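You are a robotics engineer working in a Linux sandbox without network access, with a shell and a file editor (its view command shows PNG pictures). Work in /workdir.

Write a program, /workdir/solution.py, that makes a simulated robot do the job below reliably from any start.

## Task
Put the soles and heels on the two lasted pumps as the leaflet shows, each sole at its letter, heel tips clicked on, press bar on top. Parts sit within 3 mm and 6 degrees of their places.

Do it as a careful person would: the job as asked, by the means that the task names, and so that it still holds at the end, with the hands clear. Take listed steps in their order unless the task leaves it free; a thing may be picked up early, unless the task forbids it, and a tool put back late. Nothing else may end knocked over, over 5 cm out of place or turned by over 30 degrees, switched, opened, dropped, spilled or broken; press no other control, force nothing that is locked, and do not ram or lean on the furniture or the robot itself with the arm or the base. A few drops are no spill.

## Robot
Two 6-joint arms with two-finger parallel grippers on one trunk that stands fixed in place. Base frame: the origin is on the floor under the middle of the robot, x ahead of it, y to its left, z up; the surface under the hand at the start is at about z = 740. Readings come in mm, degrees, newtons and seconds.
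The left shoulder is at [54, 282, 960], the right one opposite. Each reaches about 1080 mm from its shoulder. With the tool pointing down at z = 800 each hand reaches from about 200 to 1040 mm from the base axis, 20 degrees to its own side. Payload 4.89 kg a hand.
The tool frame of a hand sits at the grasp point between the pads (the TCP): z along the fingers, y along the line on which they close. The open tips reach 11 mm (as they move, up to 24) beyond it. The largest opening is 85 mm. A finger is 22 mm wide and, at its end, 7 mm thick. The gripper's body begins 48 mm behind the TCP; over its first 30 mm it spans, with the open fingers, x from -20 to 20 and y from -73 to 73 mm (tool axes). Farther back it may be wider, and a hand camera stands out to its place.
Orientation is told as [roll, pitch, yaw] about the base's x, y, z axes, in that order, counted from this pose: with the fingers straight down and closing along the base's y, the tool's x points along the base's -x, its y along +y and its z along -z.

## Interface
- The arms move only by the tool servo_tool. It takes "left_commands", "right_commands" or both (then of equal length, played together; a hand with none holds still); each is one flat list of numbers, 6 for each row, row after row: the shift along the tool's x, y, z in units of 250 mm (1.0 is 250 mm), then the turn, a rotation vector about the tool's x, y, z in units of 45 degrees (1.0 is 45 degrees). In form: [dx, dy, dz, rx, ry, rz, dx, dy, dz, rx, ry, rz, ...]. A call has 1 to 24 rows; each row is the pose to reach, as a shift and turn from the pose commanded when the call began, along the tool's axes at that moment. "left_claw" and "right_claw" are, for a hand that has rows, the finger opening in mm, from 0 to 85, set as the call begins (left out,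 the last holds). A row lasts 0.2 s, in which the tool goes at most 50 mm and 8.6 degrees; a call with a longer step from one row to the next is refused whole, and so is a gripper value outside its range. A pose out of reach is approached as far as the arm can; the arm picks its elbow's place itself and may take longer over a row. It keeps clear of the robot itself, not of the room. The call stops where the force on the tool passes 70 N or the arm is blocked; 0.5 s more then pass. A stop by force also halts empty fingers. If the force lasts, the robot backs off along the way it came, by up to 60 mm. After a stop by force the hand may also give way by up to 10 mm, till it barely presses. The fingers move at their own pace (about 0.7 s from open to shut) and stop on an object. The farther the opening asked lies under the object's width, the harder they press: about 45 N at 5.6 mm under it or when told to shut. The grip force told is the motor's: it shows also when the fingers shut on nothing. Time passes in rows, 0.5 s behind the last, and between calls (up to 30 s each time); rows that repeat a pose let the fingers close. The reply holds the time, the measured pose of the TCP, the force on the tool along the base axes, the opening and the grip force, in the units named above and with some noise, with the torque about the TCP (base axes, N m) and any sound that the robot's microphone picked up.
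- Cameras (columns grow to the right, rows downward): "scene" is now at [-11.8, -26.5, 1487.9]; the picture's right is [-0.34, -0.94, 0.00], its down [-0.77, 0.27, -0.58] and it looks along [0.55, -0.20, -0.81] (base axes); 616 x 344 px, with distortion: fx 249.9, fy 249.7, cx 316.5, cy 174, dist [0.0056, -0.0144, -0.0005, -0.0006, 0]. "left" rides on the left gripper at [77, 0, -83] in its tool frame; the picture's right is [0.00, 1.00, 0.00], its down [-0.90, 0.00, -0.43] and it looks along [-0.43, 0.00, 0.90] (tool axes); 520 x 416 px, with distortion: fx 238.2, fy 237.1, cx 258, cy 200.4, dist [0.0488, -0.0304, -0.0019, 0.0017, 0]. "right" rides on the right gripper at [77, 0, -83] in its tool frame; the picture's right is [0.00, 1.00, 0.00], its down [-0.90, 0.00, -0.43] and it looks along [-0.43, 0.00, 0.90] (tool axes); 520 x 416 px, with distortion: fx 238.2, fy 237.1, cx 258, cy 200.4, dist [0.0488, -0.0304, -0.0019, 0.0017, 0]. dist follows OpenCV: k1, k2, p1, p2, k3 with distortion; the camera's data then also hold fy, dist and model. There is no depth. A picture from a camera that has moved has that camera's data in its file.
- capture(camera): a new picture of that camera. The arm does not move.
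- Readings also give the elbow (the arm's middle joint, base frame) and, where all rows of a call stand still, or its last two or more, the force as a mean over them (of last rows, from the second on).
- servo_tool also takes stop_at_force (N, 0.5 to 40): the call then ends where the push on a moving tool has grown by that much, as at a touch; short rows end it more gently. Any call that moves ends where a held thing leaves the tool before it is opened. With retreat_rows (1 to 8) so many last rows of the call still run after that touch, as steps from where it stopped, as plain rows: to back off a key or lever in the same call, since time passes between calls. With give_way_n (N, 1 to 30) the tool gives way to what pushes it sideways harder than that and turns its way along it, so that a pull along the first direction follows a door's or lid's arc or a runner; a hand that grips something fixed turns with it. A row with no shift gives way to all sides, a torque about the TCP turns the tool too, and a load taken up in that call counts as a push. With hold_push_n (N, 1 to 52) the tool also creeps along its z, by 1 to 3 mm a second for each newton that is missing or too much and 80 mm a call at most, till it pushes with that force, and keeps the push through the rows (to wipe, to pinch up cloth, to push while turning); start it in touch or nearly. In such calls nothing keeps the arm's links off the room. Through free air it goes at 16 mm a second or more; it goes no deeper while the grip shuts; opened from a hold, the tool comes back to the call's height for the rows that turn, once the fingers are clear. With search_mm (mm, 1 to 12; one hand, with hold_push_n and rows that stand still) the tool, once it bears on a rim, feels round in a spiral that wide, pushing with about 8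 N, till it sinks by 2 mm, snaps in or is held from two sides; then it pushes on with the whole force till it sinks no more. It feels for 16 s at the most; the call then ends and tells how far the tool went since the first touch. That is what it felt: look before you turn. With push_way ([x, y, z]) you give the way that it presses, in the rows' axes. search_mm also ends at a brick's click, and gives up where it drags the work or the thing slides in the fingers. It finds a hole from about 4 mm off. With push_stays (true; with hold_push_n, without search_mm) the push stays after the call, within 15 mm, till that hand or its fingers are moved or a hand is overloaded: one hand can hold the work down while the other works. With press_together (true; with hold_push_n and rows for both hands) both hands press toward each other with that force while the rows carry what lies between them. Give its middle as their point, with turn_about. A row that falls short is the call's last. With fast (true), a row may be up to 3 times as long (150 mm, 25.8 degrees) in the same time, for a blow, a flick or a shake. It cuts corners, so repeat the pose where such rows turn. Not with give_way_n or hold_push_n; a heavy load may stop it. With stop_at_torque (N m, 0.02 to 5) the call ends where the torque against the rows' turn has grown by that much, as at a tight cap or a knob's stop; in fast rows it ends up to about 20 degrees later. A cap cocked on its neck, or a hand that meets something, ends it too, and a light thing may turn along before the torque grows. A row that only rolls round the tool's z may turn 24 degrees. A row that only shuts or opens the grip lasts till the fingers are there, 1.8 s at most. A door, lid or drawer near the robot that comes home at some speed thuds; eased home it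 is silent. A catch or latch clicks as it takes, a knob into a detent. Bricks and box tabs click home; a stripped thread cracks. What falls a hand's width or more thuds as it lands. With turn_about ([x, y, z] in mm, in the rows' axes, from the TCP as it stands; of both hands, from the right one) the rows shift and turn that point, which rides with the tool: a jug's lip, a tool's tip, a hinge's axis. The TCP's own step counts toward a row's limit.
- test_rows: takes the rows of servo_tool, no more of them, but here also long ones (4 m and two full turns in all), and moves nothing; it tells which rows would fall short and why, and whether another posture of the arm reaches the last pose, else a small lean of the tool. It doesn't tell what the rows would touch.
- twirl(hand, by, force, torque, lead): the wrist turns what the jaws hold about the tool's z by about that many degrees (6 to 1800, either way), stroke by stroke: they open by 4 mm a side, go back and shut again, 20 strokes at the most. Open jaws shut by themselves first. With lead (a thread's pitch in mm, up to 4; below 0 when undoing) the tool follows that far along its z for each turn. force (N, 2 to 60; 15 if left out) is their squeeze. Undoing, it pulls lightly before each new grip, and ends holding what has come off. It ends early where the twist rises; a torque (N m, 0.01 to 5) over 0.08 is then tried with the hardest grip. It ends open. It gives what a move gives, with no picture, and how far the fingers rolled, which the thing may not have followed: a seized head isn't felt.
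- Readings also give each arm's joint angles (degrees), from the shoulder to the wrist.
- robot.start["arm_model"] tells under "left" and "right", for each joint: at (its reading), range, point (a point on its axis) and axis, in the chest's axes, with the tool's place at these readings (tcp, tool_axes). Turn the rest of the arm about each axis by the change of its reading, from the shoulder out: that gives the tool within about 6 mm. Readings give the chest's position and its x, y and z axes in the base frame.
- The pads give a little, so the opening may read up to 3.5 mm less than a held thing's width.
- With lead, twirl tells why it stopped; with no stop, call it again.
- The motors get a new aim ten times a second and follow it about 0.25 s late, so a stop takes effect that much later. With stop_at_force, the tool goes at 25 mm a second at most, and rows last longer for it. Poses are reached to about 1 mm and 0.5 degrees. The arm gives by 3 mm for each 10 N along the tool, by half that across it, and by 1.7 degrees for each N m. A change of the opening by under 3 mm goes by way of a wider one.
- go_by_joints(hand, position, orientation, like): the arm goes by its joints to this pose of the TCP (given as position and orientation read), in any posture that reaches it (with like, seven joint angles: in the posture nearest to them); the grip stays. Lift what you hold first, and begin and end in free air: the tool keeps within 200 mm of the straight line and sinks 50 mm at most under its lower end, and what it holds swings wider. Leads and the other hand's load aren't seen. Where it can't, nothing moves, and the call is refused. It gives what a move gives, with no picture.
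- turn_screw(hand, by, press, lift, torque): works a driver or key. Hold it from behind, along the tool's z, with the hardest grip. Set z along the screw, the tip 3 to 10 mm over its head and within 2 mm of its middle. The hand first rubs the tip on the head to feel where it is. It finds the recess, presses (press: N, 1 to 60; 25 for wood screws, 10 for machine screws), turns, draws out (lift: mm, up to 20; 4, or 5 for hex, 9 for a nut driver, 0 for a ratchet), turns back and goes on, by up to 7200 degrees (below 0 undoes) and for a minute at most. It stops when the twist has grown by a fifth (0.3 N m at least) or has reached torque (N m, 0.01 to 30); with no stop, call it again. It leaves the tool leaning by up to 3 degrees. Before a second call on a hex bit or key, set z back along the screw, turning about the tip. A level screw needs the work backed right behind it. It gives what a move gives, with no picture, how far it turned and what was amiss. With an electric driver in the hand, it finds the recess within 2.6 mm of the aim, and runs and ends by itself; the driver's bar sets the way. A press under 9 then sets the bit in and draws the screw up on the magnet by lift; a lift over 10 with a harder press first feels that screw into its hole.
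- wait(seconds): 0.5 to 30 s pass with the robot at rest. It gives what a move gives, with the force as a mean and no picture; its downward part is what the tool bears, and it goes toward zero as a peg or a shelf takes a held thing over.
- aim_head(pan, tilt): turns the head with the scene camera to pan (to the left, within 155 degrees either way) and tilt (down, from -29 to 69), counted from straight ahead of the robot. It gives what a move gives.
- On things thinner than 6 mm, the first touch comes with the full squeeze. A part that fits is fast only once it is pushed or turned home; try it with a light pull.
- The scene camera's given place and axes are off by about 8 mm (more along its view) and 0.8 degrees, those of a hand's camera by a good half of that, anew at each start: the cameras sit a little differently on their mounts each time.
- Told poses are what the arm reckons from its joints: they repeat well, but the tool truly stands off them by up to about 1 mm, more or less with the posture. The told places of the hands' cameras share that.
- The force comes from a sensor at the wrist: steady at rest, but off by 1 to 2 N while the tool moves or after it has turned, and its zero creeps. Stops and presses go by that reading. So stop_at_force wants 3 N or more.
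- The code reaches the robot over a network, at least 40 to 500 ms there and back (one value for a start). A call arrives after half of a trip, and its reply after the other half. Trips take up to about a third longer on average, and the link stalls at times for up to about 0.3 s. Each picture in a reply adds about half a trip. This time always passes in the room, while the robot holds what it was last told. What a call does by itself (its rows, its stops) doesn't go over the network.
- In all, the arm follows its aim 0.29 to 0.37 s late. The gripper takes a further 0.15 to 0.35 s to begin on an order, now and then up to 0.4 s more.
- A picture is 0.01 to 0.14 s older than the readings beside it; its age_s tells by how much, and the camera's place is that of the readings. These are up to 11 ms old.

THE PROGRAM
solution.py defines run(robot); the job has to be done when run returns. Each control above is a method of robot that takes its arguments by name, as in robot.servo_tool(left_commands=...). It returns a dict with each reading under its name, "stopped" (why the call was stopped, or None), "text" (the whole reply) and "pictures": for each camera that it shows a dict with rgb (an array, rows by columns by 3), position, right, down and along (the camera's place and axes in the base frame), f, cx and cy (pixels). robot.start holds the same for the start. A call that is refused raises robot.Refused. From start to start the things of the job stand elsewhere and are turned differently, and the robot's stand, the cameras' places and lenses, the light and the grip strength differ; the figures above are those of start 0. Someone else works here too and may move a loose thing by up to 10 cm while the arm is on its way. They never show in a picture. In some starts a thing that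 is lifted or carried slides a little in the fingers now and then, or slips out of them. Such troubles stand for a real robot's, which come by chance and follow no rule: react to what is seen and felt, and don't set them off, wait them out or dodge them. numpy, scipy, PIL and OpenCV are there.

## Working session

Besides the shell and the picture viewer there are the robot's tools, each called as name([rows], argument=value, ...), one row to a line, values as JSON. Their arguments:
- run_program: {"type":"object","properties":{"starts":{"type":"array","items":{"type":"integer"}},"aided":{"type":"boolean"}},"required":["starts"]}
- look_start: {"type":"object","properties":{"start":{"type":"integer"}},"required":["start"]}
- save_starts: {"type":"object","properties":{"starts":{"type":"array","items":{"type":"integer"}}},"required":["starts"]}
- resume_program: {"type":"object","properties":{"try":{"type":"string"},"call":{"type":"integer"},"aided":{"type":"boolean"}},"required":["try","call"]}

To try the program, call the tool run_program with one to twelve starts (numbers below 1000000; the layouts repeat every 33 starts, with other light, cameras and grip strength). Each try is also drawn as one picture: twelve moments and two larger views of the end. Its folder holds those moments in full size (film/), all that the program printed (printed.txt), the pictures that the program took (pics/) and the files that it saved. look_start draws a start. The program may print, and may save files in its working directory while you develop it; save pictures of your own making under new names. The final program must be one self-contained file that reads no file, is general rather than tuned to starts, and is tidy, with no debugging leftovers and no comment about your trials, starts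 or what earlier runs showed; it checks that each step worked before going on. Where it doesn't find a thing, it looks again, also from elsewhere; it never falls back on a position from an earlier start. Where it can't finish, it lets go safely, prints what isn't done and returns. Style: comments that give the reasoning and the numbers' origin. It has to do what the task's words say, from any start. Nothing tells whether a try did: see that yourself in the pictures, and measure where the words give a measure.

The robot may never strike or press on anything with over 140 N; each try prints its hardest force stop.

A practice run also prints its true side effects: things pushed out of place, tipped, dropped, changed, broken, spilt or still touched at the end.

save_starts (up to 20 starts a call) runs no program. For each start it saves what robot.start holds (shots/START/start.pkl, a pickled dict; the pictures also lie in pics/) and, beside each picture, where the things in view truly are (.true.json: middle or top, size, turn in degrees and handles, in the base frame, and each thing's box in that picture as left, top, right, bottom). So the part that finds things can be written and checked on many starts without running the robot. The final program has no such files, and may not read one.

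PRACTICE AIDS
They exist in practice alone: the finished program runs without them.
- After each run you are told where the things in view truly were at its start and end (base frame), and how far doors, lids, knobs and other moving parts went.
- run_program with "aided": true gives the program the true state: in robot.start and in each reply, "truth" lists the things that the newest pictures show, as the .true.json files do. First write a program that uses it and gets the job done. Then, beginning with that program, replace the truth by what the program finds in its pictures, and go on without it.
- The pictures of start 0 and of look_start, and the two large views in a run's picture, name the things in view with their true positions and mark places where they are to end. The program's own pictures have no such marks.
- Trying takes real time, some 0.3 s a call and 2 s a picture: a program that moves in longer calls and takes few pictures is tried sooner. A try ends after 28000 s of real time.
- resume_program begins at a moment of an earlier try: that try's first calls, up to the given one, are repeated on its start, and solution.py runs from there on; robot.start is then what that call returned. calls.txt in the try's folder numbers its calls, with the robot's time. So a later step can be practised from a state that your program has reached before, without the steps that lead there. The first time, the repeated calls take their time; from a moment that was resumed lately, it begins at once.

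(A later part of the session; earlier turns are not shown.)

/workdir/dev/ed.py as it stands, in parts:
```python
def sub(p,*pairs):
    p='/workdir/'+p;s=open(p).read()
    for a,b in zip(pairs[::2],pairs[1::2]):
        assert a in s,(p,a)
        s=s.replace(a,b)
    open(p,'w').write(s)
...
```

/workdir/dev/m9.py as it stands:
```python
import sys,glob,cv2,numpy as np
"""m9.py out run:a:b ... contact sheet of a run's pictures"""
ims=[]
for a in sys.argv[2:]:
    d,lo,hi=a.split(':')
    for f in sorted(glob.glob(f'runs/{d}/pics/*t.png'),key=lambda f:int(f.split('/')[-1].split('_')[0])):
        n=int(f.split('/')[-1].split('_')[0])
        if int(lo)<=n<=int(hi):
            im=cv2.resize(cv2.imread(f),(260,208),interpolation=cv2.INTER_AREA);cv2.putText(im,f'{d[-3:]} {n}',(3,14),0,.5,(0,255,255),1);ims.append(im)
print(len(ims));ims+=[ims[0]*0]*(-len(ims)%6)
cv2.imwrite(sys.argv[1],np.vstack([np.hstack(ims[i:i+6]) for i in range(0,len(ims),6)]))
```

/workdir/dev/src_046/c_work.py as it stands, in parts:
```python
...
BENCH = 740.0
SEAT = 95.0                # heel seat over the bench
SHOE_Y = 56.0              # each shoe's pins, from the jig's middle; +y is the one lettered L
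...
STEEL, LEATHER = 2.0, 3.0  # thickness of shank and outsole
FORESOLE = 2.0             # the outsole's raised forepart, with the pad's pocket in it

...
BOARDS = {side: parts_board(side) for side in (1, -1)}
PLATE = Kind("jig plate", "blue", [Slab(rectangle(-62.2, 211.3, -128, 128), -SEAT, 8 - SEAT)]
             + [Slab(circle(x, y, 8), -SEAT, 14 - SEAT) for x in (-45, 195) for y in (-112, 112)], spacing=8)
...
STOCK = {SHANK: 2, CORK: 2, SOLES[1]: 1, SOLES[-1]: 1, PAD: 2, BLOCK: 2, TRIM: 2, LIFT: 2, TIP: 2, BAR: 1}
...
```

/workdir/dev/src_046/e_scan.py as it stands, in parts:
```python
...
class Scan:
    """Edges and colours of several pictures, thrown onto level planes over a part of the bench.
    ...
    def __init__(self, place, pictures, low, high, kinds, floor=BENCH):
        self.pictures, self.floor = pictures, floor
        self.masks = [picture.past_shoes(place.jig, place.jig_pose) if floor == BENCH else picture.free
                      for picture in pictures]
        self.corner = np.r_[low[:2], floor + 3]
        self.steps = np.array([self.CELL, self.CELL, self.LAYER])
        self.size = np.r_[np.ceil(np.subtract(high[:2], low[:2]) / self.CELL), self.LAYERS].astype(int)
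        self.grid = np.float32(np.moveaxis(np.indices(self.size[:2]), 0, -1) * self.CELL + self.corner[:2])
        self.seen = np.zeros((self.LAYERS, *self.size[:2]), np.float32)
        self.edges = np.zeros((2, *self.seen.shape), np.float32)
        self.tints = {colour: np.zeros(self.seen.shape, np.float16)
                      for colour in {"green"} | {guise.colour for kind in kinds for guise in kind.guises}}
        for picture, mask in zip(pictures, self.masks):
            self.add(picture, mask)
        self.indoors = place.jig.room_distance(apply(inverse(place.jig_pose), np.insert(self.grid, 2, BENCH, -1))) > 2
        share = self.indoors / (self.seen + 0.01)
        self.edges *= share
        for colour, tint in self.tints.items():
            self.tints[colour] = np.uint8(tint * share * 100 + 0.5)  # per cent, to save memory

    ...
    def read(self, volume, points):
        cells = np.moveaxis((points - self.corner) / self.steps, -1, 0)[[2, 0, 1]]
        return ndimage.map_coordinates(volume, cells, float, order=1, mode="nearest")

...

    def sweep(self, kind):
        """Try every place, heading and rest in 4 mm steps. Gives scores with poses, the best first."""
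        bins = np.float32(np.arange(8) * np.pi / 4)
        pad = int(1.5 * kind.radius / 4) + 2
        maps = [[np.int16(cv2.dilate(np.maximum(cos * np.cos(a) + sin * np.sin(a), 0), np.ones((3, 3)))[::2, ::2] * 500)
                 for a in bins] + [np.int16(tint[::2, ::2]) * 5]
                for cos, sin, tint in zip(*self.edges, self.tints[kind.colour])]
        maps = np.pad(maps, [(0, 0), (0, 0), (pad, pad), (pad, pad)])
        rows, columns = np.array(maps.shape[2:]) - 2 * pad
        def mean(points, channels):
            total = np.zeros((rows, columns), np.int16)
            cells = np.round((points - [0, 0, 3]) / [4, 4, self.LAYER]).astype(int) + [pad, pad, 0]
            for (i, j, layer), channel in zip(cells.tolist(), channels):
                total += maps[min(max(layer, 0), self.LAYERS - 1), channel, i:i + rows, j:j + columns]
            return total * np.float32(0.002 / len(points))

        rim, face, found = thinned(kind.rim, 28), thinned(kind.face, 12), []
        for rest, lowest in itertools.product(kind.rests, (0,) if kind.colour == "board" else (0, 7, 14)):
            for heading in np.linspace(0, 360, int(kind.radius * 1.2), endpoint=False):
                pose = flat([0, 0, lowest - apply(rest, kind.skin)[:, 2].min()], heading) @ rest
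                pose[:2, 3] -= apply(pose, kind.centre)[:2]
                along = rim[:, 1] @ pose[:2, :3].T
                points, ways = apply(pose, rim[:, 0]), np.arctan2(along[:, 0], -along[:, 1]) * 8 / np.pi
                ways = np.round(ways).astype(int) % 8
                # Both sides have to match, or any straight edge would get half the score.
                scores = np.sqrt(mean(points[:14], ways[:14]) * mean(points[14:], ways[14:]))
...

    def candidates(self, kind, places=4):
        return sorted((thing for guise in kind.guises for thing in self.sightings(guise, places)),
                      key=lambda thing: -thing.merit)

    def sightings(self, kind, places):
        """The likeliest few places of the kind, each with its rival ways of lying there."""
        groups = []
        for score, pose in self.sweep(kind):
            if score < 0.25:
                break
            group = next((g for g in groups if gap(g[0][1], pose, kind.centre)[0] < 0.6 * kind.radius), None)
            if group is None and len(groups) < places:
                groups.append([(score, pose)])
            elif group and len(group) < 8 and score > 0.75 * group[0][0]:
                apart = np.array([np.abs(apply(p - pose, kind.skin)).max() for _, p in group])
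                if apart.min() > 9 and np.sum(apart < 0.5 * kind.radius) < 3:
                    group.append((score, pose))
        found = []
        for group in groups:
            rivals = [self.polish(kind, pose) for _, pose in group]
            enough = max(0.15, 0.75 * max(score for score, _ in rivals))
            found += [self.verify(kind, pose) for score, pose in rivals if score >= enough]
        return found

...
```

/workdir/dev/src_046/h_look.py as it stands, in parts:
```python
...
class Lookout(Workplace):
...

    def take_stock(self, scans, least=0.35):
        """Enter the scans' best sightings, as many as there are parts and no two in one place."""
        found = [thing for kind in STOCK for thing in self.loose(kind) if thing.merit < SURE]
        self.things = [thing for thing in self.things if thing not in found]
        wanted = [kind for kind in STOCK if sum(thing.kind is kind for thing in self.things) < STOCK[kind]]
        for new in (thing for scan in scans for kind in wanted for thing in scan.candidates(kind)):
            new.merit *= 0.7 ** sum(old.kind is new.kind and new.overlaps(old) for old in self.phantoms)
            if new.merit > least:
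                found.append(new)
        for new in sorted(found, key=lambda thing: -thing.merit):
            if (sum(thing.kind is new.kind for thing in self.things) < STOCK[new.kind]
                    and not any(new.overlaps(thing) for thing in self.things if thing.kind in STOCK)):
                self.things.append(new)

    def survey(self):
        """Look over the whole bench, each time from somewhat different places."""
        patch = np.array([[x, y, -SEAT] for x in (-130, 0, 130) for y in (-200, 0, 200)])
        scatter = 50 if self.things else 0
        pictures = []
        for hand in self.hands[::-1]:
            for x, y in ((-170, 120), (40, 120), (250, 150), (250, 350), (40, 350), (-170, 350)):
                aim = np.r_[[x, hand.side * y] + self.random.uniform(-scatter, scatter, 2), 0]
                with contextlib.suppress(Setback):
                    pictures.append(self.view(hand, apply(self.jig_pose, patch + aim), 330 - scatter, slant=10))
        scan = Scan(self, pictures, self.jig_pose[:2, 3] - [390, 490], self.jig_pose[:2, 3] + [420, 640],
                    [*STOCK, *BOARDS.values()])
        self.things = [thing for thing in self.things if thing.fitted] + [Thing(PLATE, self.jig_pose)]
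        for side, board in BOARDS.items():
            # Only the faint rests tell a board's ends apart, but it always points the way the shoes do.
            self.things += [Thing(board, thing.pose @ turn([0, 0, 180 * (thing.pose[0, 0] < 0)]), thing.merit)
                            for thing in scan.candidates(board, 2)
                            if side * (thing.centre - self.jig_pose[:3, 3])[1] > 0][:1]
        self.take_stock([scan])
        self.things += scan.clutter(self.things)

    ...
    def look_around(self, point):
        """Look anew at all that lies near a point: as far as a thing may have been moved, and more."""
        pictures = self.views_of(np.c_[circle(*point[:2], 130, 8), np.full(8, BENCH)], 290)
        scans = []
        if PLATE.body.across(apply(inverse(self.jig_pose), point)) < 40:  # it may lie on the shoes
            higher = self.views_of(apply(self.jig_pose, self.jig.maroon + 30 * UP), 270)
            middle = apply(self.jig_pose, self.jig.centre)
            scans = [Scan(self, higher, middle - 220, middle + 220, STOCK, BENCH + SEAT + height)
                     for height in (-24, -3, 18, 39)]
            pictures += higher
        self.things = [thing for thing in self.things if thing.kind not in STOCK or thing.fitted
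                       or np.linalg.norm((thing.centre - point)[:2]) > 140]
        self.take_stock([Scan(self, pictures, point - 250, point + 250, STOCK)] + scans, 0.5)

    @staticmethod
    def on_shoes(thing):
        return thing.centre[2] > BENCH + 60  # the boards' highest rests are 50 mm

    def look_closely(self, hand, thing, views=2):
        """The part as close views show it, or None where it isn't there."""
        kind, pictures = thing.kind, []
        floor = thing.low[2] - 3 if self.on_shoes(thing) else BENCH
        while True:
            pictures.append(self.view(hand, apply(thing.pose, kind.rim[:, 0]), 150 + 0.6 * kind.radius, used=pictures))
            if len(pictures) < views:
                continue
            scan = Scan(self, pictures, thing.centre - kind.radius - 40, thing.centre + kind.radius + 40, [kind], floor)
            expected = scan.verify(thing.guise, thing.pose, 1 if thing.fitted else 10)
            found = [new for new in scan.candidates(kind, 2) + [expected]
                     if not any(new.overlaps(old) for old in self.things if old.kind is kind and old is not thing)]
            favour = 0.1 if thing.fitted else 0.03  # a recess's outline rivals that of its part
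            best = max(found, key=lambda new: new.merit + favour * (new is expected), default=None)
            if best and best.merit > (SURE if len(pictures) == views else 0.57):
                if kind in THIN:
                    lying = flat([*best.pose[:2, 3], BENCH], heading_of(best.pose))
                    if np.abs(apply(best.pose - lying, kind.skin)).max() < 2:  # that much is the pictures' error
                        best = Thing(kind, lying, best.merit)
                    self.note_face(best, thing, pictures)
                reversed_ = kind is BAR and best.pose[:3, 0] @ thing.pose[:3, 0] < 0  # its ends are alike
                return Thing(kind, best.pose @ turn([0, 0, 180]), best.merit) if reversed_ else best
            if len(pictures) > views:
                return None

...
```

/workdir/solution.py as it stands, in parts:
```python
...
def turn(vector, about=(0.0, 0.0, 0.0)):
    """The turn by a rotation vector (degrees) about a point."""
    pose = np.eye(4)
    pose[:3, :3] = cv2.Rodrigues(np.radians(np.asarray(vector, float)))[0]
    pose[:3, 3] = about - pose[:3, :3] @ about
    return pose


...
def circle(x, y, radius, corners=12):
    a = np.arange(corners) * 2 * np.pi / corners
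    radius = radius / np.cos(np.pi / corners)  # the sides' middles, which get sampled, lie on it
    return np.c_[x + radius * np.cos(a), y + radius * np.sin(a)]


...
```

run_program(starts=[390,391,392,393,394,395,396,397,398,399,400])

```text
start 390: the program ran to its end; ended at 1372 s after 749 calls; force stops 0; side effects: none; picture: runs/047_start390/film.png
truly, at the start (base frame, mm): steel shank middle [587.0, 94.0, 758.0], turned -83.0 degrees; cork filler middle [698.0, 56.0, 755.0], turned -90.0 degrees; left outsole middle [648.0, -21.0, 774.0], turned -90.0 degrees; grip pad middle [776.0, 56.0, 756.0], turned -90.0 degrees; heel block middle [323.0, 20.0, 748.0], turned 29.0 degrees; heel trim middle [605.0, 133.0, 756.0], turned -90.0 degrees; heel lift middle [609.0, 242.0, 746.0], turned 27.0 degrees; steel shank middle [464.0, -424.0, 752.0], turned -13.0 degrees; cork filler middle [693.0, -509.0, 755.0], turned -90.0 degrees; right outsole middle [642.0, -432.0, 774.0], turned -90.0 degrees; grip pad middle [771.0, -509.0, 756.0], turned -90.0 degrees; heel block middle [751.0, -666.0, 748.0], turned -177.0 degrees; heel trim middle [601.0, -587.0, 756.0], turned -90.0 degrees; heel lift middle [578.0, -506.0, 752.0], turned -86.0 degrees; press bar middle [383.0, -228.0, 758.0], turned -129.0 degrees; heel tip middle [774.0, 134.0, 758.0], turned -90.0 degrees
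truly, at the end (base frame, mm): left outsole middle [682.0, -157.0, 855.0], turned -90.0 degrees; grip pad middle [750.0, -158.0, 876.0], turned -91.0 degrees; heel block middle [586.0, -164.0, 846.0], turned -89.0 degrees; heel trim middle [587.0, -164.0, 856.0], turned -89.0 degrees; heel lift middle [587.0, -164.0, 864.0], turned -90.0 degrees; right outsole middle [682.0, -283.0, 855.0], turned -90.0 degrees; grip pad middle [751.0, -283.0, 876.0], turned -91.0 degrees; heel block middle [586.0, -276.0, 846.0], turned -90.0 degrees; heel trim middle [587.0, -276.0, 856.0], turned -90.0 degrees; heel lift middle [587.0, -276.0, 864.0], turned -90.0 degrees; press bar middle [751.0, -220.0, 897.0], turned 90.0 degrees; heel tip middle [587.0, -164.0, 874.0], turned -90.0 degrees; heel tip middle [587.0, -276.0, 874.0], turned -91.0 degrees; black polish tin middle [513.0, 385.0, 751.0], turned -90.0 degrees
right outsole on pump R: the right outsole slipped out
heel block on pump L: the heel block is not where it was seen
All parts are on.

start 391: the program ran to its end; ended at 1436 s after 759 calls; force stops 0; side effects: none; picture: runs/047_start391/film.png
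truly, at the start (base frame, mm): steel shank middle [402.0, -92.0, 752.0], turned -170.0 degrees; cork filler middle [693.0, 119.0, 755.0], turned -90.0 degrees; left outsole middle [440.0, 95.0, 758.0], turned 115.0 degrees; grip pad middle [771.0, 119.0, 756.0], turned -90.0 degrees; heel block middle [607.0, 283.0, 748.0], turned -125.0 degrees; heel trim middle [601.0, 197.0, 756.0], turned -90.0 degrees; heel lift middle [426.0, 279.0, 746.0], turned 113.0 degrees; steel shank middle [397.0, -305.0, 752.0], turned -46.0 degrees; cork filler middle [715.0, -452.0, 755.0], turned -82.0 degrees; right outsole middle [653.0, -383.0, 774.0], turned -82.0 degrees; grip pad middle [792.0, -441.0, 756.0], turned -82.0 degrees; heel block middle [413.0, -566.0, 748.0], turned -53.0 degrees; heel trim middle [634.0, -543.0, 756.0], turned -82.0 degrees; heel lift middle [349.0, -469.0, 746.0], turned -63.0 degrees; press bar middle [477.0, -160.0, 758.0], turned -90.0 degrees; heel tip middle [769.0, 197.0, 758.0], turned -90.0 degrees
truly, at the end (base frame, mm): left outsole middle [682.0, -107.0, 855.0], turned -90.0 degrees; grip pad middle [750.0, -107.0, 876.0], turned -89.0 degrees; heel block middle [587.0, -114.0, 846.0], turned -89.0 degrees; heel trim middle [587.0, -114.0, 856.0], turned -89.0 degrees; heel lift middle [587.0, -114.0, 864.0], turned -89.0 degrees; right outsole middle [682.0, -233.0, 855.0], turned -90.0 degrees; grip pad middle [750.0, -232.0, 876.0], turned -91.0 degrees; heel block middle [587.0, -226.0, 846.0], turned -90.0 degrees; heel trim middle [586.0, -226.0, 856.0], turned -89.0 degrees; heel lift middle [586.0, -226.0, 864.0], turned -90.0 degrees; press bar middle [750.0, -170.0, 897.0], turned -90.0 degrees; heel tip middle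 [587.0, -114.0, 874.0], turned -89.0 degrees; heel tip middle [587.0, -226.0, 874.0], turned -90.0 degrees; black polish tin middle [513.0, 435.0, 751.0], turned -90.0 degrees
left outsole on pump L: the left outsole is not to be made out in the fingers
All parts are on.

start 392: the program ran to its end; ended at 1159 s after 621 calls; force stops 0; side effects: none; picture: runs/047_start392/film.png
truly, at the start (base frame, mm): steel shank middle [408.0, -58.0, 752.0], turned 146.0 degrees; cork filler middle [735.0, 108.0, 755.0], turned -94.0 degrees; left outsole middle [678.0, 35.0, 774.0], turned -94.0 degrees; grip pad middle [812.0, 102.0, 756.0], turned -94.0 degrees; heel block middle [598.0, 293.0, 748.0], turned -167.0 degrees; heel trim middle [648.0, 193.0, 756.0], turned -94.0 degrees; heel lift middle [422.0, 77.0, 746.0], turned -8.0 degrees; steel shank middle [391.0, -264.0, 752.0], turned 133.0 degrees; cork filler middle [721.0, -443.0, 755.0], turned -90.0 degrees; right outsole middle [575.0, -385.0, 755.0], turned -97.0 degrees; grip pad middle [799.0, -444.0, 756.0], turned -90.0 degrees; heel block middle [728.0, -621.0, 748.0], turned 83.0 degrees; heel trim middle [628.0, -521.0, 756.0], turned -90.0 degrees; heel lift middle [601.0, -606.0, 746.0], turned -90.0 degrees; press bar middle [481.0, -170.0, 758.0], turned -90.0 degrees; heel tip middle [816.0, 180.0, 758.0], turned -94.0 degrees
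truly, at the end (base frame, mm): left outsole middle [682.0, -106.0, 855.0], turned -90.0 degrees; grip pad middle [750.0, -107.0, 876.0], turned -90.0 degrees; heel block middle [587.0, -114.0, 846.0], turned -90.0 degrees; heel trim middle [586.0, -114.0, 856.0], turned -90.0 degrees; heel lift middle [587.0, -114.0, 864.0], turned -90.0 degrees; right outsole middle [682.0, -232.0, 855.0], turned -90.0 degrees; grip pad middle [751.0, -231.0, 876.0], turned -90.0 degrees; heel block middle [586.0, -226.0, 846.0], turned -90.0 degrees; heel trim middle [587.0, -226.0, 856.0], turned -90.0 degrees; heel lift middle [587.0, -226.0, 864.0], turned -90.0 degrees; press bar middle [750.0, -169.0, 897.0], turned -90.0 degrees; heel tip middle [587.0, -114.0, 874.0], turned -90.0 degrees; heel tip middle [587.0, -226.0, 874.0], turned -90.0 degrees; black polish tin middle [513.0, 435.0, 751.0], turned -90.0 degrees
heel block on pump R: the fingers met something over the heel block
All parts are on.

start 393: the program ran to its end; ended at 1486 s after 757 calls; force stops 0; side effects: none; picture: runs/047_start393/film.png
truly, at the start (base frame, mm): steel shank middle [442.0, 92.0, 752.0], turned 33.0 degrees; cork filler middle [693.0, 119.0, 755.0], turned -90.0 degrees; left outsole middle [642.0, 42.0, 774.0], turned -90.0 degrees; grip pad middle [771.0, 119.0, 756.0], turned -90.0 degrees; heel block middle [467.0, 211.0, 752.0], turned -121.0 degrees; heel trim middle [601.0, 197.0, 756.0], turned -90.0 degrees; heel lift middle [869.0, 191.0, 746.0], turned 45.0 degrees; steel shank middle [447.0, -593.0, 752.0], turned 58.0 degrees; cork filler middle [693.0, -459.0, 755.0], turned -90.0 degrees; right outsole middle [616.0, -389.0, 755.0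], turned -8.0 degrees; grip pad middle [771.0, -459.0, 756.0], turned -90.0 degrees; heel block middle [415.0, -284.0, 748.0], turned -2.0 degrees; heel trim middle [601.0, -537.0, 756.0], turned -90.0 degrees; heel lift middle [880.0, -498.0, 746.0], turned 61.0 degrees; press bar middle [485.0, -157.0, 758.0], turned -87.0 degrees; heel tip middle [769.0, 197.0, 758.0], turned -90.0 degrees
truly, at the end (base frame, mm): left outsole middle [682.0, -107.0, 855.0], turned -90.0 degrees; grip pad middle [751.0, -109.0, 876.0], turned -91.0 degrees; heel block middle [586.0, -113.0, 846.0], turned -90.0 degrees; heel trim middle [587.0, -114.0, 856.0], turned -90.0 degrees; heel lift middle [586.0, -114.0, 864.0], turned -90.0 degrees; right outsole middle [682.0, -233.0, 855.0], turned -90.0 degrees; grip pad middle [751.0, -233.0, 876.0], turned -90.0 degrees; heel block middle [587.0, -226.0, 846.0], turned -90.0 degrees; heel trim middle [587.0, -225.0, 856.0], turned -89.0 degrees; heel lift middle [587.0, -226.0, 864.0], turned -90.0 degrees; press bar middle [750.0, -170.0, 897.0], turned -90.0 degrees; heel tip middle [587.0, -114.0, 874.0], turned -89.0 degrees; heel tip middle [587.0, -226.0, 874.0], turned -90.0 degrees; black polish tin middle [513.0, 435.0, 751.0], turned -90.0 degrees
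heel lift on pump L: the heel lift is not where it was seen
All parts are on.

start 394: the program ran to its end; ended at 1185 s after 669 calls; force stops 0; side effects: none; picture: runs/047_start394/film.png
truly, at the start (base frame, mm): steel shank middle [447.0, 34.0, 753.0], turned -62.0 degrees; cork filler middle [693.0, -31.0, 755.0], turned -90.0 degrees; left outsole middle [642.0, -108.0, 774.0], turned -90.0 degrees; grip pad middle [771.0, -31.0, 756.0], turned -90.0 degrees; heel block middle [765.0, 169.0, 748.0], turned 75.0 degrees; heel trim middle [601.0, 47.0, 756.0], turned -90.0 degrees; heel lift middle [681.0, 84.0, 752.0], turned 98.0 degrees; steel shank middle [674.0, -622.0, 759.0], turned -6.0 degrees; cork filler middle [810.0, -630.0, 755.0], turned -86.0 degrees; right outsole middle [507.0, -296.0, 753.0], turned 4.0 degrees; grip pad middle [888.0, -625.0, 756.0], turned -86.0 degrees; heel block middle [490.0, -681.0, 748.0], turned 62.0 degrees; heel trim middle [723.0, -714.0, 756.0], turned -86.0 degrees; heel lift middle [745.0, -522.0, 752.0], turned -62.0 degrees; press bar middle [383.0, -301.0, 758.0], turned -75.0 degrees; heel tip middle [769.0, 47.0, 758.0], turned -90.0 degrees
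truly, at the end (base frame, mm): left outsole middle [682.0, -258.0, 855.0], turned -90.0 degrees; grip pad middle [750.0, -259.0, 876.0], turned -92.0 degrees; heel block middle [587.0, -264.0, 846.0], turned -90.0 degrees; heel trim middle [586.0, -264.0, 856.0], turned -90.0 degrees; heel lift middle [586.0, -264.0, 864.0], turned -90.0 degrees; right outsole middle [682.0, -383.0, 855.0], turned -90.0 degrees; grip pad middle [751.0, -382.0, 876.0], turned -90.0 degrees; heel block middle [587.0, -375.0, 846.0], turned -90.0 degrees; heel trim middle [587.0, -376.0, 856.0], turned -90.0 degrees; heel lift middle [587.0, -376.0, 864.0], turned -90.0 degrees; press bar middle [750.0, -321.0, 897.0], turned -90.0 degrees; heel tip middle [587.0, -264.0, 874.0], turned -91.0 degrees; heel tip middle [587.0, -376.0, 874.0], turned -90.0 degrees
All parts are on.

start 395: the program ran to its end; ended at 2128 s after 1080 calls; force stops 0; side effects: none; picture: runs/047_start395/film.png
truly, at the start (base frame, mm): steel shank middle [763.0, -74.0, 747.0], turned -90.0 degrees; cork filler middle [686.0, 69.0, 755.0], turned -89.0 degrees; left outsole middle [565.0, -117.0, 757.0], turned -31.0 degrees; grip pad middle [764.0, 71.0, 756.0], turned -89.0 degrees; heel block middle [402.0, 46.0, 748.0], turned 133.0 degrees; heel trim middle [592.0, 145.0, 756.0], turned -89.0 degrees; heel lift middle [908.0, 213.0, 746.0], turned 66.0 degrees; steel shank middle [720.0, -582.0, 758.0], turned -9.0 degrees; cork filler middle [717.0, -536.0, 751.0], turned 103.0 degrees; right outsole middle [664.0, -422.0, 774.0], turned -90.0 degrees; grip pad middle [794.0, -498.0, 756.0], turned -90.0 degrees; heel block middle [498.0, -412.0, 753.0], turned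 -179.0 degrees; heel trim middle [624.0, -578.0, 756.0], turned -90.0 degrees; heel lift middle [876.0, -637.0, 746.0], turned 166.0 degrees; press bar middle [377.0, -278.0, 758.0], turned -77.0 degrees; heel tip middle [760.0, 148.0, 758.0], turned -89.0 degrees
truly, at the end (base frame, mm): left outsole middle [682.0, -157.0, 855.0], turned -90.0 degrees; grip pad middle [750.0, -158.0, 876.0], turned -92.0 degrees; heel block middle [586.0, -164.0, 846.0], turned -90.0 degrees; heel trim middle [587.0, -164.0, 856.0], turned -90.0 degrees; heel lift middle [587.0, -164.0, 864.0], turned -90.0 degrees; right outsole middle [682.0, -282.0, 855.0], turned -90.0 degrees; grip pad middle [750.0, -283.0, 876.0], turned -91.0 degrees; heel block middle [587.0, -275.0, 846.0], turned -90.0 degrees; heel trim middle [587.0, -276.0, 856.0], turned -90.0 degrees; heel lift middle [586.0, -276.0, 864.0], turned -90.0 degrees; press bar middle [751.0, -220.0, 897.0], turned 90.0 degrees; heel tip middle [587.0, -164.0, 874.0], turned -90.0 degrees; heel tip middle [587.0, -276.0, 874.0], turned -90.0 degrees; black polish tin middle [513.0, 385.0, 751.0], turned -90.0 degrees
heel trim on pump R: the right hand did not get there: stopped in row 4 (right hand): the held thing left the tool; the commanded pose is now the measured one
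heel trim on pump R: the fingers met something over the heel trim
heel trim on pump R: the fingers met something over the heel trim
heel lift on pump L: the heel lift slipped out
All parts are on.

start 396: the program ran to its end; ended at 1551 s after 810 calls; force stops 0; side effects: none; picture: runs/047_start396/film.png
truly, at the start (base frame, mm): steel shank middle [412.0, 136.0, 752.0], turned -176.0 degrees; cork filler middle [736.0, 159.0, 755.0], turned -84.0 degrees; left outsole middle [693.0, 77.0, 774.0], turned -84.0 degrees; grip pad middle [814.0, 166.0, 756.0], turned -84.0 degrees; heel block middle [518.0, 256.0, 754.0], turned 43.0 degrees; heel trim middle [636.0, 227.0, 756.0], turned -84.0 degrees; heel lift middle [725.0, 270.0, 752.0], turned 88.0 degrees; steel shank middle [593.0, -567.0, 764.0], turned 85.0 degrees; cork filler middle [645.0, -471.0, 755.0], turned -93.0 degrees; right outsole middle [484.0, -419.0, 754.0], turned -98.0 degrees; grip pad middle [723.0, -475.0, 756.0], turned -93.0 degrees; heel block middle [418.0, -555.0, 752.0], turned 23.0 degrees; heel trim middle [550.0, -545.0, 756.0], turned -93.0 degrees; heel lift middle [827.0, -503.0, 746.0], turned -75.0 degrees; press bar middle [455.0, -169.0, 758.0], turned -89.0 degrees; heel tip middle [804.0, 244.0, 758.0], turned -84.0 degrees
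truly, at the end (base frame, mm): left outsole middle [682.0, -107.0, 855.0], turned -90.0 degrees; grip pad middle [750.0, -108.0, 876.0], turned -90.0 degrees; heel block middle [587.0, -114.0, 846.0], turned -90.0 degrees; heel trim middle [587.0, -114.0, 856.0], turned -90.0 degrees; heel lift middle [587.0, -114.0, 864.0], turned -90.0 degrees; right outsole middle [682.0, -233.0, 855.0], turned -90.0 degrees; grip pad middle [751.0, -232.0, 876.0], turned -91.0 degrees; heel block middle [587.0, -226.0, 846.0], turned -90.0 degrees; heel trim middle [587.0, -226.0, 856.0], turned -89.0 degrees; heel lift middle [587.0, -225.0, 864.0], turned -90.0 degrees; press bar middle [750.0, -169.0, 897.0], turned -90.0 degrees; heel tip middle [587.0, -114.0, 874.0], turned -89.0 degrees; heel tip middle [587.0, -226.0, 874.0], turned -91.0 degrees; black polish tin middle [513.0, 435.0, 751.0], turned -90.0 degrees; parts board middle [596.0, -466.0, 765.0], turned -92.0 degrees
right outsole on pump R: the right outsole slipped out
heel trim on pump L: the right hand did not get there: stopped in row 8 (right hand): the held thing left the tool; the commanded pose is now the measured one
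All parts are on.

start 397: the program ran to its end; ended at 1458 s after 690 calls; force stops 0; side effects: none; picture: runs/047_start397/film.png
truly, at the start (base frame, mm): steel shank middle [511.0, 149.0, 758.0], turned 178.0 degrees; cork filler middle [688.0, 64.0, 755.0], turned -90.0 degrees; left outsole middle [638.0, -13.0, 774.0], turned -90.0 degrees; grip pad middle [766.0, 65.0, 756.0], turned -90.0 degrees; heel block middle [337.0, 21.0, 748.0], turned -96.0 degrees; heel trim middle [595.0, 142.0, 756.0], turned -90.0 degrees; heel lift middle [560.0, 227.0, 746.0], turned -180.0 degrees; steel shank middle [462.0, -511.0, 752.0], turned 169.0 degrees; cork filler middle [694.0, -545.0, 755.0], turned -92.0 degrees; right outsole middle [661.0, -405.0, 752.0], turned -83.0 degrees; grip pad middle [772.0, -548.0, 756.0], turned -92.0 degrees; heel block middle [525.0, -645.0, 754.0], turned 74.0 degrees; heel trim middle [599.0, -620.0, 756.0], turned -92.0 degrees; heel lift middle [875.0, -593.0, 746.0], turned 164.0 degrees; press bar middle [404.0, -104.0, 758.0], turned 90.0 degrees; heel tip middle [763.0, 143.0, 758.0], turned -90.0 degrees
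truly, at the end (base frame, mm): left outsole middle [682.0, -158.0, 855.0], turned -90.0 degrees; grip pad middle [751.0, -159.0, 876.0], turned -90.0 degrees; heel block middle [587.0, -163.0, 846.0], turned -90.0 degrees; heel trim middle [587.0, -163.0, 856.0], turned -91.0 degrees; heel lift middle [587.0, -164.0, 864.0], turned -91.0 degrees; right outsole middle [682.0, -282.0, 855.0], turned -90.0 degrees; grip pad middle [750.0, -283.0, 876.0], turned -90.0 degrees; heel block middle [586.0, -275.0, 846.0], turned -91.0 degrees; heel trim middle [586.0, -276.0, 856.0], turned -90.0 degrees; heel lift middle [587.0, -276.0, 864.0], turned -90.0 degrees; press bar middle [750.0, -220.0, 897.0], turned 90.0 degrees; heel tip middle [587.0, -164.0, 874.0], turned -90.0 degrees; heel tip middle [587.0, -276.0, 874.0], turned -89.0 degrees; black polish tin middle [513.0, 385.0, 751.0], turned -90.0 degrees
right outsole on pump R: the right outsole has slid too far in the fingers
All parts are on.

start 398: the program ran to its end; ended at 2714 s after 1348 calls; force stops 0; side effects: none; picture: runs/047_start398/film.png
truly, at the start (base frame, mm): steel shank middle [587.0, -268.0, 752.0], turned -85.0 degrees; cork filler middle [798.0, -80.0, 755.0], turned -89.0 degrees; left outsole middle [589.0, -100.0, 750.0], turned -94.0 degrees; grip pad middle [876.0, -78.0, 756.0], turned -89.0 degrees; heel block middle [778.0, 21.0, 754.0], turned -14.0 degrees; heel trim middle [704.0, -4.0, 756.0], turned -89.0 degrees; heel lift middle [479.0, 25.0, 746.0], turned 45.0 degrees; steel shank middle [509.0, -453.0, 752.0], turned -3.0 degrees; cork filler middle [672.0, -701.0, 755.0], turned -89.0 degrees; right outsole middle [523.0, -691.0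, 771.0], turned -98.0 degrees; grip pad middle [750.0, -699.0, 756.0], turned -89.0 degrees; heel block middle [443.0, -800.0, 752.0], turned 75.0 degrees; heel trim middle [580.0, -780.0, 756.0], turned -89.0 degrees; heel lift middle [852.0, -693.0, 746.0], turned 154.0 degrees; press bar middle [426.0, -385.0, 758.0], turned 101.0 degrees; heel tip middle [872.0, 0.0, 758.0], turned -89.0 degrees
truly, at the end (base frame, mm): left outsole middle [682.0, -357.0, 855.0], turned -90.0 degrees; grip pad middle [751.0, -358.0, 876.0], turned -89.0 degrees; heel block middle [587.0, -363.0, 846.0], turned -90.0 degrees; heel lift middle [587.0, -364.0, 864.0], turned -90.0 degrees; right outsole middle [682.0, -482.0, 855.0], turned -90.0 degrees; grip pad middle [750.0, -482.0, 876.0], turned -90.0 degrees; heel block middle [586.0, -476.0, 846.0], turned -91.0 degrees; heel trim middle [586.0, -476.0, 856.0], turned -90.0 degrees; heel lift middle [587.0, -476.0, 864.0], turned -90.0 degrees; press bar middle [426.0, -385.0, 758.0], turned 101.0 degrees; heel tip middle [587.0, -364.0, 874.0], turned -90.0 degrees; heel tip middle [672.0, -638.0, 794.0], turned -90.0 degrees
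heel tip on pump R: the right hand did not get there: stopped in row 9 (right hand): the held thing left the tool; the commanded pose is now the measured one
heel tip on pump R: the heel tip is not where it was seen
heel tip on pump R: the heel tip is not where it was seen
heel tip on pump R: the heel tip is not where it was seen
heel tip on pump R: the heel tip is not where it was seen
heel tip on pump R: the heel tip is not where it was seen
heel tip on pump R: the heel tip is not where it was seen
heel tip on pump R: the heel tip is not where it was seen
heel tip on pump R: the heel tip is not where it was seen
heel tip on pump R: no heel tip is to be seen
heel tip on pump R: no heel tip is to be seen
heel tip on pump R: no heel tip is to be seen
heel tip on pump R: no heel tip is to be seen
heel tip on pump R: no heel tip is to be seen
heel tip on pump R: no heel tip is to be seen
heel tip on pump R: no heel tip is to be seen
Stopped: no success with the heel tip on pump R. Not done: heel tip on pump R, press bar.

start 399: the program ran to its end; ended at 1350 s after 749 calls; force stops 0; side effects: none; picture: runs/047_start399/film.png
truly, at the start (base frame, mm): steel shank middle [434.0, -73.0, 752.0], turned 80.0 degrees; cork filler middle [697.0, 59.0, 755.0], turned -88.0 degrees; left outsole middle [648.0, -19.0, 774.0], turned -88.0 degrees; grip pad middle [775.0, 61.0, 756.0], turned -88.0 degrees; heel block middle [353.0, 154.0, 748.0], turned -148.0 degrees; heel trim middle [602.0, 135.0, 756.0], turned -88.0 degrees; heel lift middle [766.0, 227.0, 746.0], turned -134.0 degrees; steel shank middle [670.0, -556.0, 761.0], turned 92.0 degrees; cork filler middle [702.0, -498.0, 755.0], turned -89.0 degrees; right outsole middle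 [650.0, -422.0, 774.0], turned -89.0 degrees; grip pad middle [780.0, -497.0, 756.0], turned -89.0 degrees; heel block middle [481.0, -587.0, 752.0], turned -15.0 degrees; heel trim middle [611.0, -577.0, 756.0], turned -89.0 degrees; heel lift middle [692.0, -662.0, 746.0], turned -22.0 degrees; press bar middle [403.0, -326.0, 758.0], turned -75.0 degrees; heel tip middle [770.0, 139.0, 758.0], turned -88.0 degrees
truly, at the end (base frame, mm): left outsole middle [682.0, -156.0, 855.0], turned -90.0 degrees; grip pad middle [750.0, -157.0, 876.0], turned -90.0 degrees; heel block middle [586.0, -164.0, 846.0], turned -91.0 degrees; heel trim middle [587.0, -164.0, 856.0], turned -90.0 degrees; heel lift middle [587.0, -164.0, 864.0], turned -90.0 degrees; right outsole middle [682.0, -282.0, 855.0], turned -90.0 degrees; grip pad middle [750.0, -282.0, 876.0], turned -91.0 degrees; heel block middle [586.0, -275.0, 846.0], turned -90.0 degrees; heel trim middle [586.0, -275.0, 856.0], turned -90.0 degrees; heel lift middle [587.0, -276.0, 864.0], turned -90.0 degrees; press bar middle [750.0, -220.0, 897.0], turned -90.0 degrees; heel tip middle [587.0, -164.0, 874.0], turned -90.0 degrees; heel tip middle [587.0, -276.0, 874.0], turned -90.0 degrees; black polish tin middle [513.0, 385.0, 751.0], turned -90.0 degrees
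heel trim on pump L: the right hand did not get there: stopped in row 9 (right hand): the held thing left the tool; the commanded pose is now the measured one
heel lift on pump L: the left hand did not get there: stopped in row 1 (left hand): the held thing left the tool; the commanded pose is now the measured one
All parts are on.

start 400: the program ran to its end; ended at 1387 s after 726 calls; force stops 0; side effects: none; picture: runs/047_start400/film.png
truly, at the start (base frame, mm): steel shank middle [384.0, -190.0, 752.0], turned 170.0 degrees; cork filler middle [695.0, 90.0, 755.0], turned -91.0 degrees; left outsole middle [643.0, 13.0, 774.0], turned -91.0 degrees; grip pad middle [773.0, 89.0, 756.0], turned -91.0 degrees; heel block middle [383.0, -17.0, 748.0], turned 42.0 degrees; heel trim middle [604.0, 169.0, 756.0], turned -91.0 degrees; heel lift middle [914.0, 129.0, 746.0], turned 2.0 degrees; steel shank middle [457.0, -512.0, 752.0], turned 1.0 degrees; cork filler middle [708.0, -510.0, 755.0], turned -92.0 degrees; right outsole middle [660.0, -431.0, 774.0], turned -92.0 degrees; grip pad middle [786.0, -513.0, 756.0], turned -92.0 degrees; heel block middle [533.0, -612.0, 754.0], turned 134.0 degrees; heel trim middle [613.0, -585.0, 756.0], turned -92.0 degrees; heel lift middle [706.0, -624.0, 752.0], turned 79.0 degrees; press bar middle [477.0, -224.0, 758.0], turned -93.0 degrees; heel tip middle [772.0, 167.0, 758.0], turned -91.0 degrees
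truly, at the end (base frame, mm): left outsole middle [682.0, -157.0, 855.0], turned -90.0 degrees; grip pad middle [751.0, -158.0, 876.0], turned -92.0 degrees; heel block middle [586.0, -164.0, 846.0], turned -89.0 degrees; heel trim middle [587.0, -163.0, 856.0], turned -90.0 degrees; heel lift middle [587.0, -164.0, 864.0], turned -90.0 degrees; right outsole middle [682.0, -283.0, 855.0], turned -90.0 degrees; grip pad middle [751.0, -282.0, 876.0], turned -88.0 degrees; heel block middle [587.0, -276.0, 846.0], turned -90.0 degrees; heel trim middle [587.0, -276.0, 856.0], turned -90.0 degrees; heel lift middle [586.0, -275.0, 864.0], turned -90.0 degrees; press bar middle [751.0, -220.0, 897.0], turned -90.0 degrees; heel tip middle [587.0, -164.0, 874.0], turned -89.0 degrees; heel tip middle [587.0, -276.0, 874.0], turned -90.0 degrees; black polish tin middle [513.0, 385.0, 751.0], turned -90.0 degrees
All parts are on.
```

```bash
cd /workdir; ls runs/047_start398/pics/*.png | wc -l; python dev/m9.py dev/a.png 047_start398:655:700
```

```text
478
14
```

View /workdir/dev/a.png

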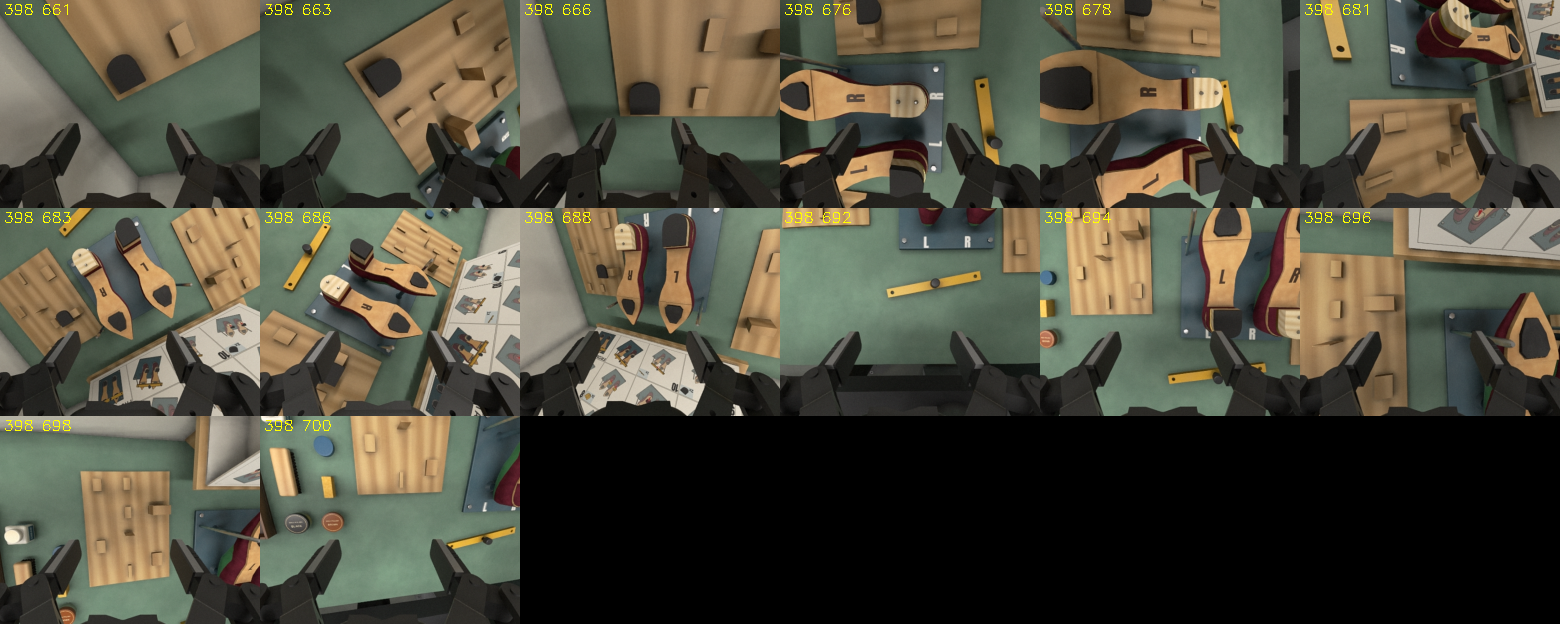

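```bash
cd /workdir && python - <<'E'
import sys;sys.path.insert(0,'dev')
from ed import *
sub('src/c_work.py','''FORESOLE = 2.0 ''','''RESTS_TOP = BENCH + 60     # the boards' highest rests are 50 mm; what lies higher is on the shoes
FORESOLE = 2.0 ''')
s=open('src/c_work.py').read();l="RESTS_TOP = BENCH + 60     # the boards' highest rests are 50 mm; what lies higher is on the shoes\n"
s=s.replace(l,'').replace('SEAT = 95.0 ',l.replace('RESTS_TOP = BENCH + 60    ','OVER_RESTS = BENCH + 60   ')+'SEAT = 95.0 ');open('src/c_work.py','w').write(s)
sub('src/e_scan.py','if floor == BENCH else picture.free','if floor < OVER_RESTS else picture.free',
'def sweep(self, kind):','def sweep(self, kind, rests):','itertools.product(kind.rests, (0,)','itertools.product(rests, (0,)',
'''    def candidates(self, kind, places=4):
        return sorted((thing for guise in kind.guises for thing in self.sightings(guise, places)),
                      key=lambda thing: -thing.merit)

    def sightings(self, kind, places):
''','''    def candidates(self, kind, places=4, fallen=False):
        """Sightings in all guises, the best first. A small part that has fallen may also lean, to any side."""
        tilts = [turn([x, y, 0]) for x, y in np.r_[circle(0, 0, 35, 7), circle(0, 0, 60, 11)]]
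        searches = [(guise, guise.rests) for guise in kind.guises]
        if fallen and kind.radius < 40 and self.floor == BENCH:
            searches += [(guise, tilts @ guise.rests[0]) for guise in kind.guises]
        return sorted((thing for guise, rests in searches for thing in self.sightings(guise, rests, places)),
                      key=lambda thing: -thing.merit)

    def sightings(self, kind, rests, places):
''','in self.sweep(kind):','in self.sweep(kind, rests):')
sub('src/h_look.py','def take_stock(self, scans, least=0.35):','def take_stock(self, scans, least, fallen):',
'for thing in scan.candidates(kind)):','for thing in scan.candidates(kind, fallen=fallen)):',
'''    def survey(self):
''','''    def scans(self, pictures, area, heights):
        """Scans from these heights over the bench; each finds what lies up to 20 mm higher."""
        return (Scan(self, pictures, *area, STOCK, BENCH + height) for height in heights)

    def survey(self):
''','''        scatter = 50 if self.things else 0
''','''        again = bool(self.things)  # then a part is missing, and may have fallen on top of something
        scatter = 50 if again else 0
''','''        scan = Scan(self, pictures, self.jig_pose[:2, 3] - [390, 490], self.jig_pose[:2, 3] + [420, 640],
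                    [*STOCK, *BOARDS.values()])
''','''        area = self.jig_pose[:2, 3] + [[-390, -490], [420, 640]]
        scan = Scan(self, pictures, *area, [*STOCK, *BOARDS.values()])
''','''        self.take_stock([scan])
''','''        self.take_stock(itertools.chain([scan], self.scans(pictures, area, (21, 42) * again)), 0.35, again)
''','''        scans = []
        if PLATE''','''        on_jig = []
        if PLATE''','''            scans = [Scan(self, higher, middle - 220, middle + 220, STOCK, BENCH + SEAT + height)
                     for height in (-24, -3, 18, 39)]
''','''            on_jig = self.scans(higher, (middle - 220, middle + 220), SEAT + np.array([-24, -3, 18, 39]))
''','''        self.take_stock([Scan(self, pictures, point - 250, point + 250, STOCK)] + scans, 0.5)
''','''        on_bench = self.scans(pictures, (point - 250, point + 250), (0, 21, 42))
        self.take_stock(itertools.chain(on_bench, on_jig), 0.5, True)
''','''        return thing.centre[2] > BENCH + 60  # the boards' highest rests are 50 mm
''','''        return thing.centre[2] > OVER_RESTS
''','''        floor = thing.low[2] - 3 if self.on_shoes(thing) else BENCH
''','''        floor = thing.low[2] - 3 if self.on_shoes(thing) or thing.low[2] > BENCH + 20 else BENCH
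''')
E
./build.sh; awk 'length>120' solution.py; cat dev/rec.py; cat runs/047_start398/pics/676_right.json | head -c 700; sed -n '/^class Picture/,/def project/p' src/d_vision.py
```

```text
import sys,pickle,glob,os,numpy as np,cv2
from PIL import Image
def load(d):
    d=glob.glob(f'/workdir/runs/{d}*')[0]
    s,R=pickle.load(open(f'{d}/rec.pkl','rb'))
    files=sorted((f for f in glob.glob(d+'/pics/*.png') if not os.path.basename(f).startswith('000')),key=lambda f:int(os.path.basename(f).split('_')[0]))
    for n,k,r in R:
        for c,p in (r.get('pictures') or {}).items():
            p['file']=files.pop(0) if files else None
    return s,R
def rgb(r):
    for p in (r.get('pictures') or {}).values():
        if p.get('rgb') is None:p['rgb']=np.array(Image.open(p['file']).convert('RGB'))
    return r
def img(R,i):return list(rgb(R[i][2])['pictures'].values())[0]['rgb']
if __name__=='__main__':
    s,R=load(sys.argv[1])
    for i in range(int(sys.argv[2]),min(int(sys.argv[3]),len(R))):
        n,k,r=R[i]
        print(i+1,n,{a:(len(b)//6,np.round(np.array(b[-6:])*([250]*3+[45]*3),1).tolist()) if 'commands' in a else b for a,b in k.items()})
        if len(sys.argv)>4:print('   ',' | '.join(l for l in r['text'].split('\n') if not l.startswith(('left_','chest','head','truth','t:'))if sys.argv[4]=='r')or' | '.join(l for l in r['text'].split('\n') if not l.startswith(('right_','chest','head','truth','t:'))))
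{"position": [565.3, -495.0, 1026.2], "right": [-0.9882, -0.002, -0.1535], "down": [-0.019, 0.9939, 0.1093], "along": [0.1524, 0.1109, -0.9821], "f": 238.2, "cx": 258.0, "cy": 200.4, "fy": 237.1, "dist": [0.0488, -0.0304, -0.0019, 0.0017, 0], "model": "radial", "age_s": 0.034}class Picture:
    def __init__(self, data, hand=None):
        self.rgb, self.hand = data["rgb"], hand
        self.lens = (data["f"], data.get("fy", data["f"]), data["cx"], data["cy"], *data.get("dist", [0] * 5)[:4])
        self.told = shift(data["position"])
        left, _, right = np.linalg.svd(np.array([data["right"], data["down"], data["along"]], float).T)
        self.told[:3, :3] = left @ right
        self.free = np.ones(self.rgb.shape[:2], np.uint8)
        if hand:
            # The camera's axes are told more finely than the tool's, but its place has an offset
            # of its own, so that is taken from the tool's reading.
            self.tool = self.told @ inverse(MOUNT)
            self.tool[:3, 3] = hand.pose[:3, 3]
            self.told = shift(-hand.offset) @ self.tool @ MOUNT
            self.opening = hand.opening
            self.mask_gripper()
            some = self.rgb[::4, ::4].reshape(-1, 3) + 2.0
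            bench = (some[:, 1] > np.maximum(1.06 * some[:, 0], 1.02 * some[:, 2])) & (np.abs(some[:, 1] - 145) < 95)
            if bench.mean() > 0.05:
                hand.greens.append(np.median(some[bench], 0))
        self.opponent = self.rgb.astype(np.float32) @ OPPONENT.T

    @property
    def pose(self):
        return shift(self.hand.offset) @ self.told @ self.hand.mount_error if self.hand else self.told

    def project(self, points, pose=None):
```

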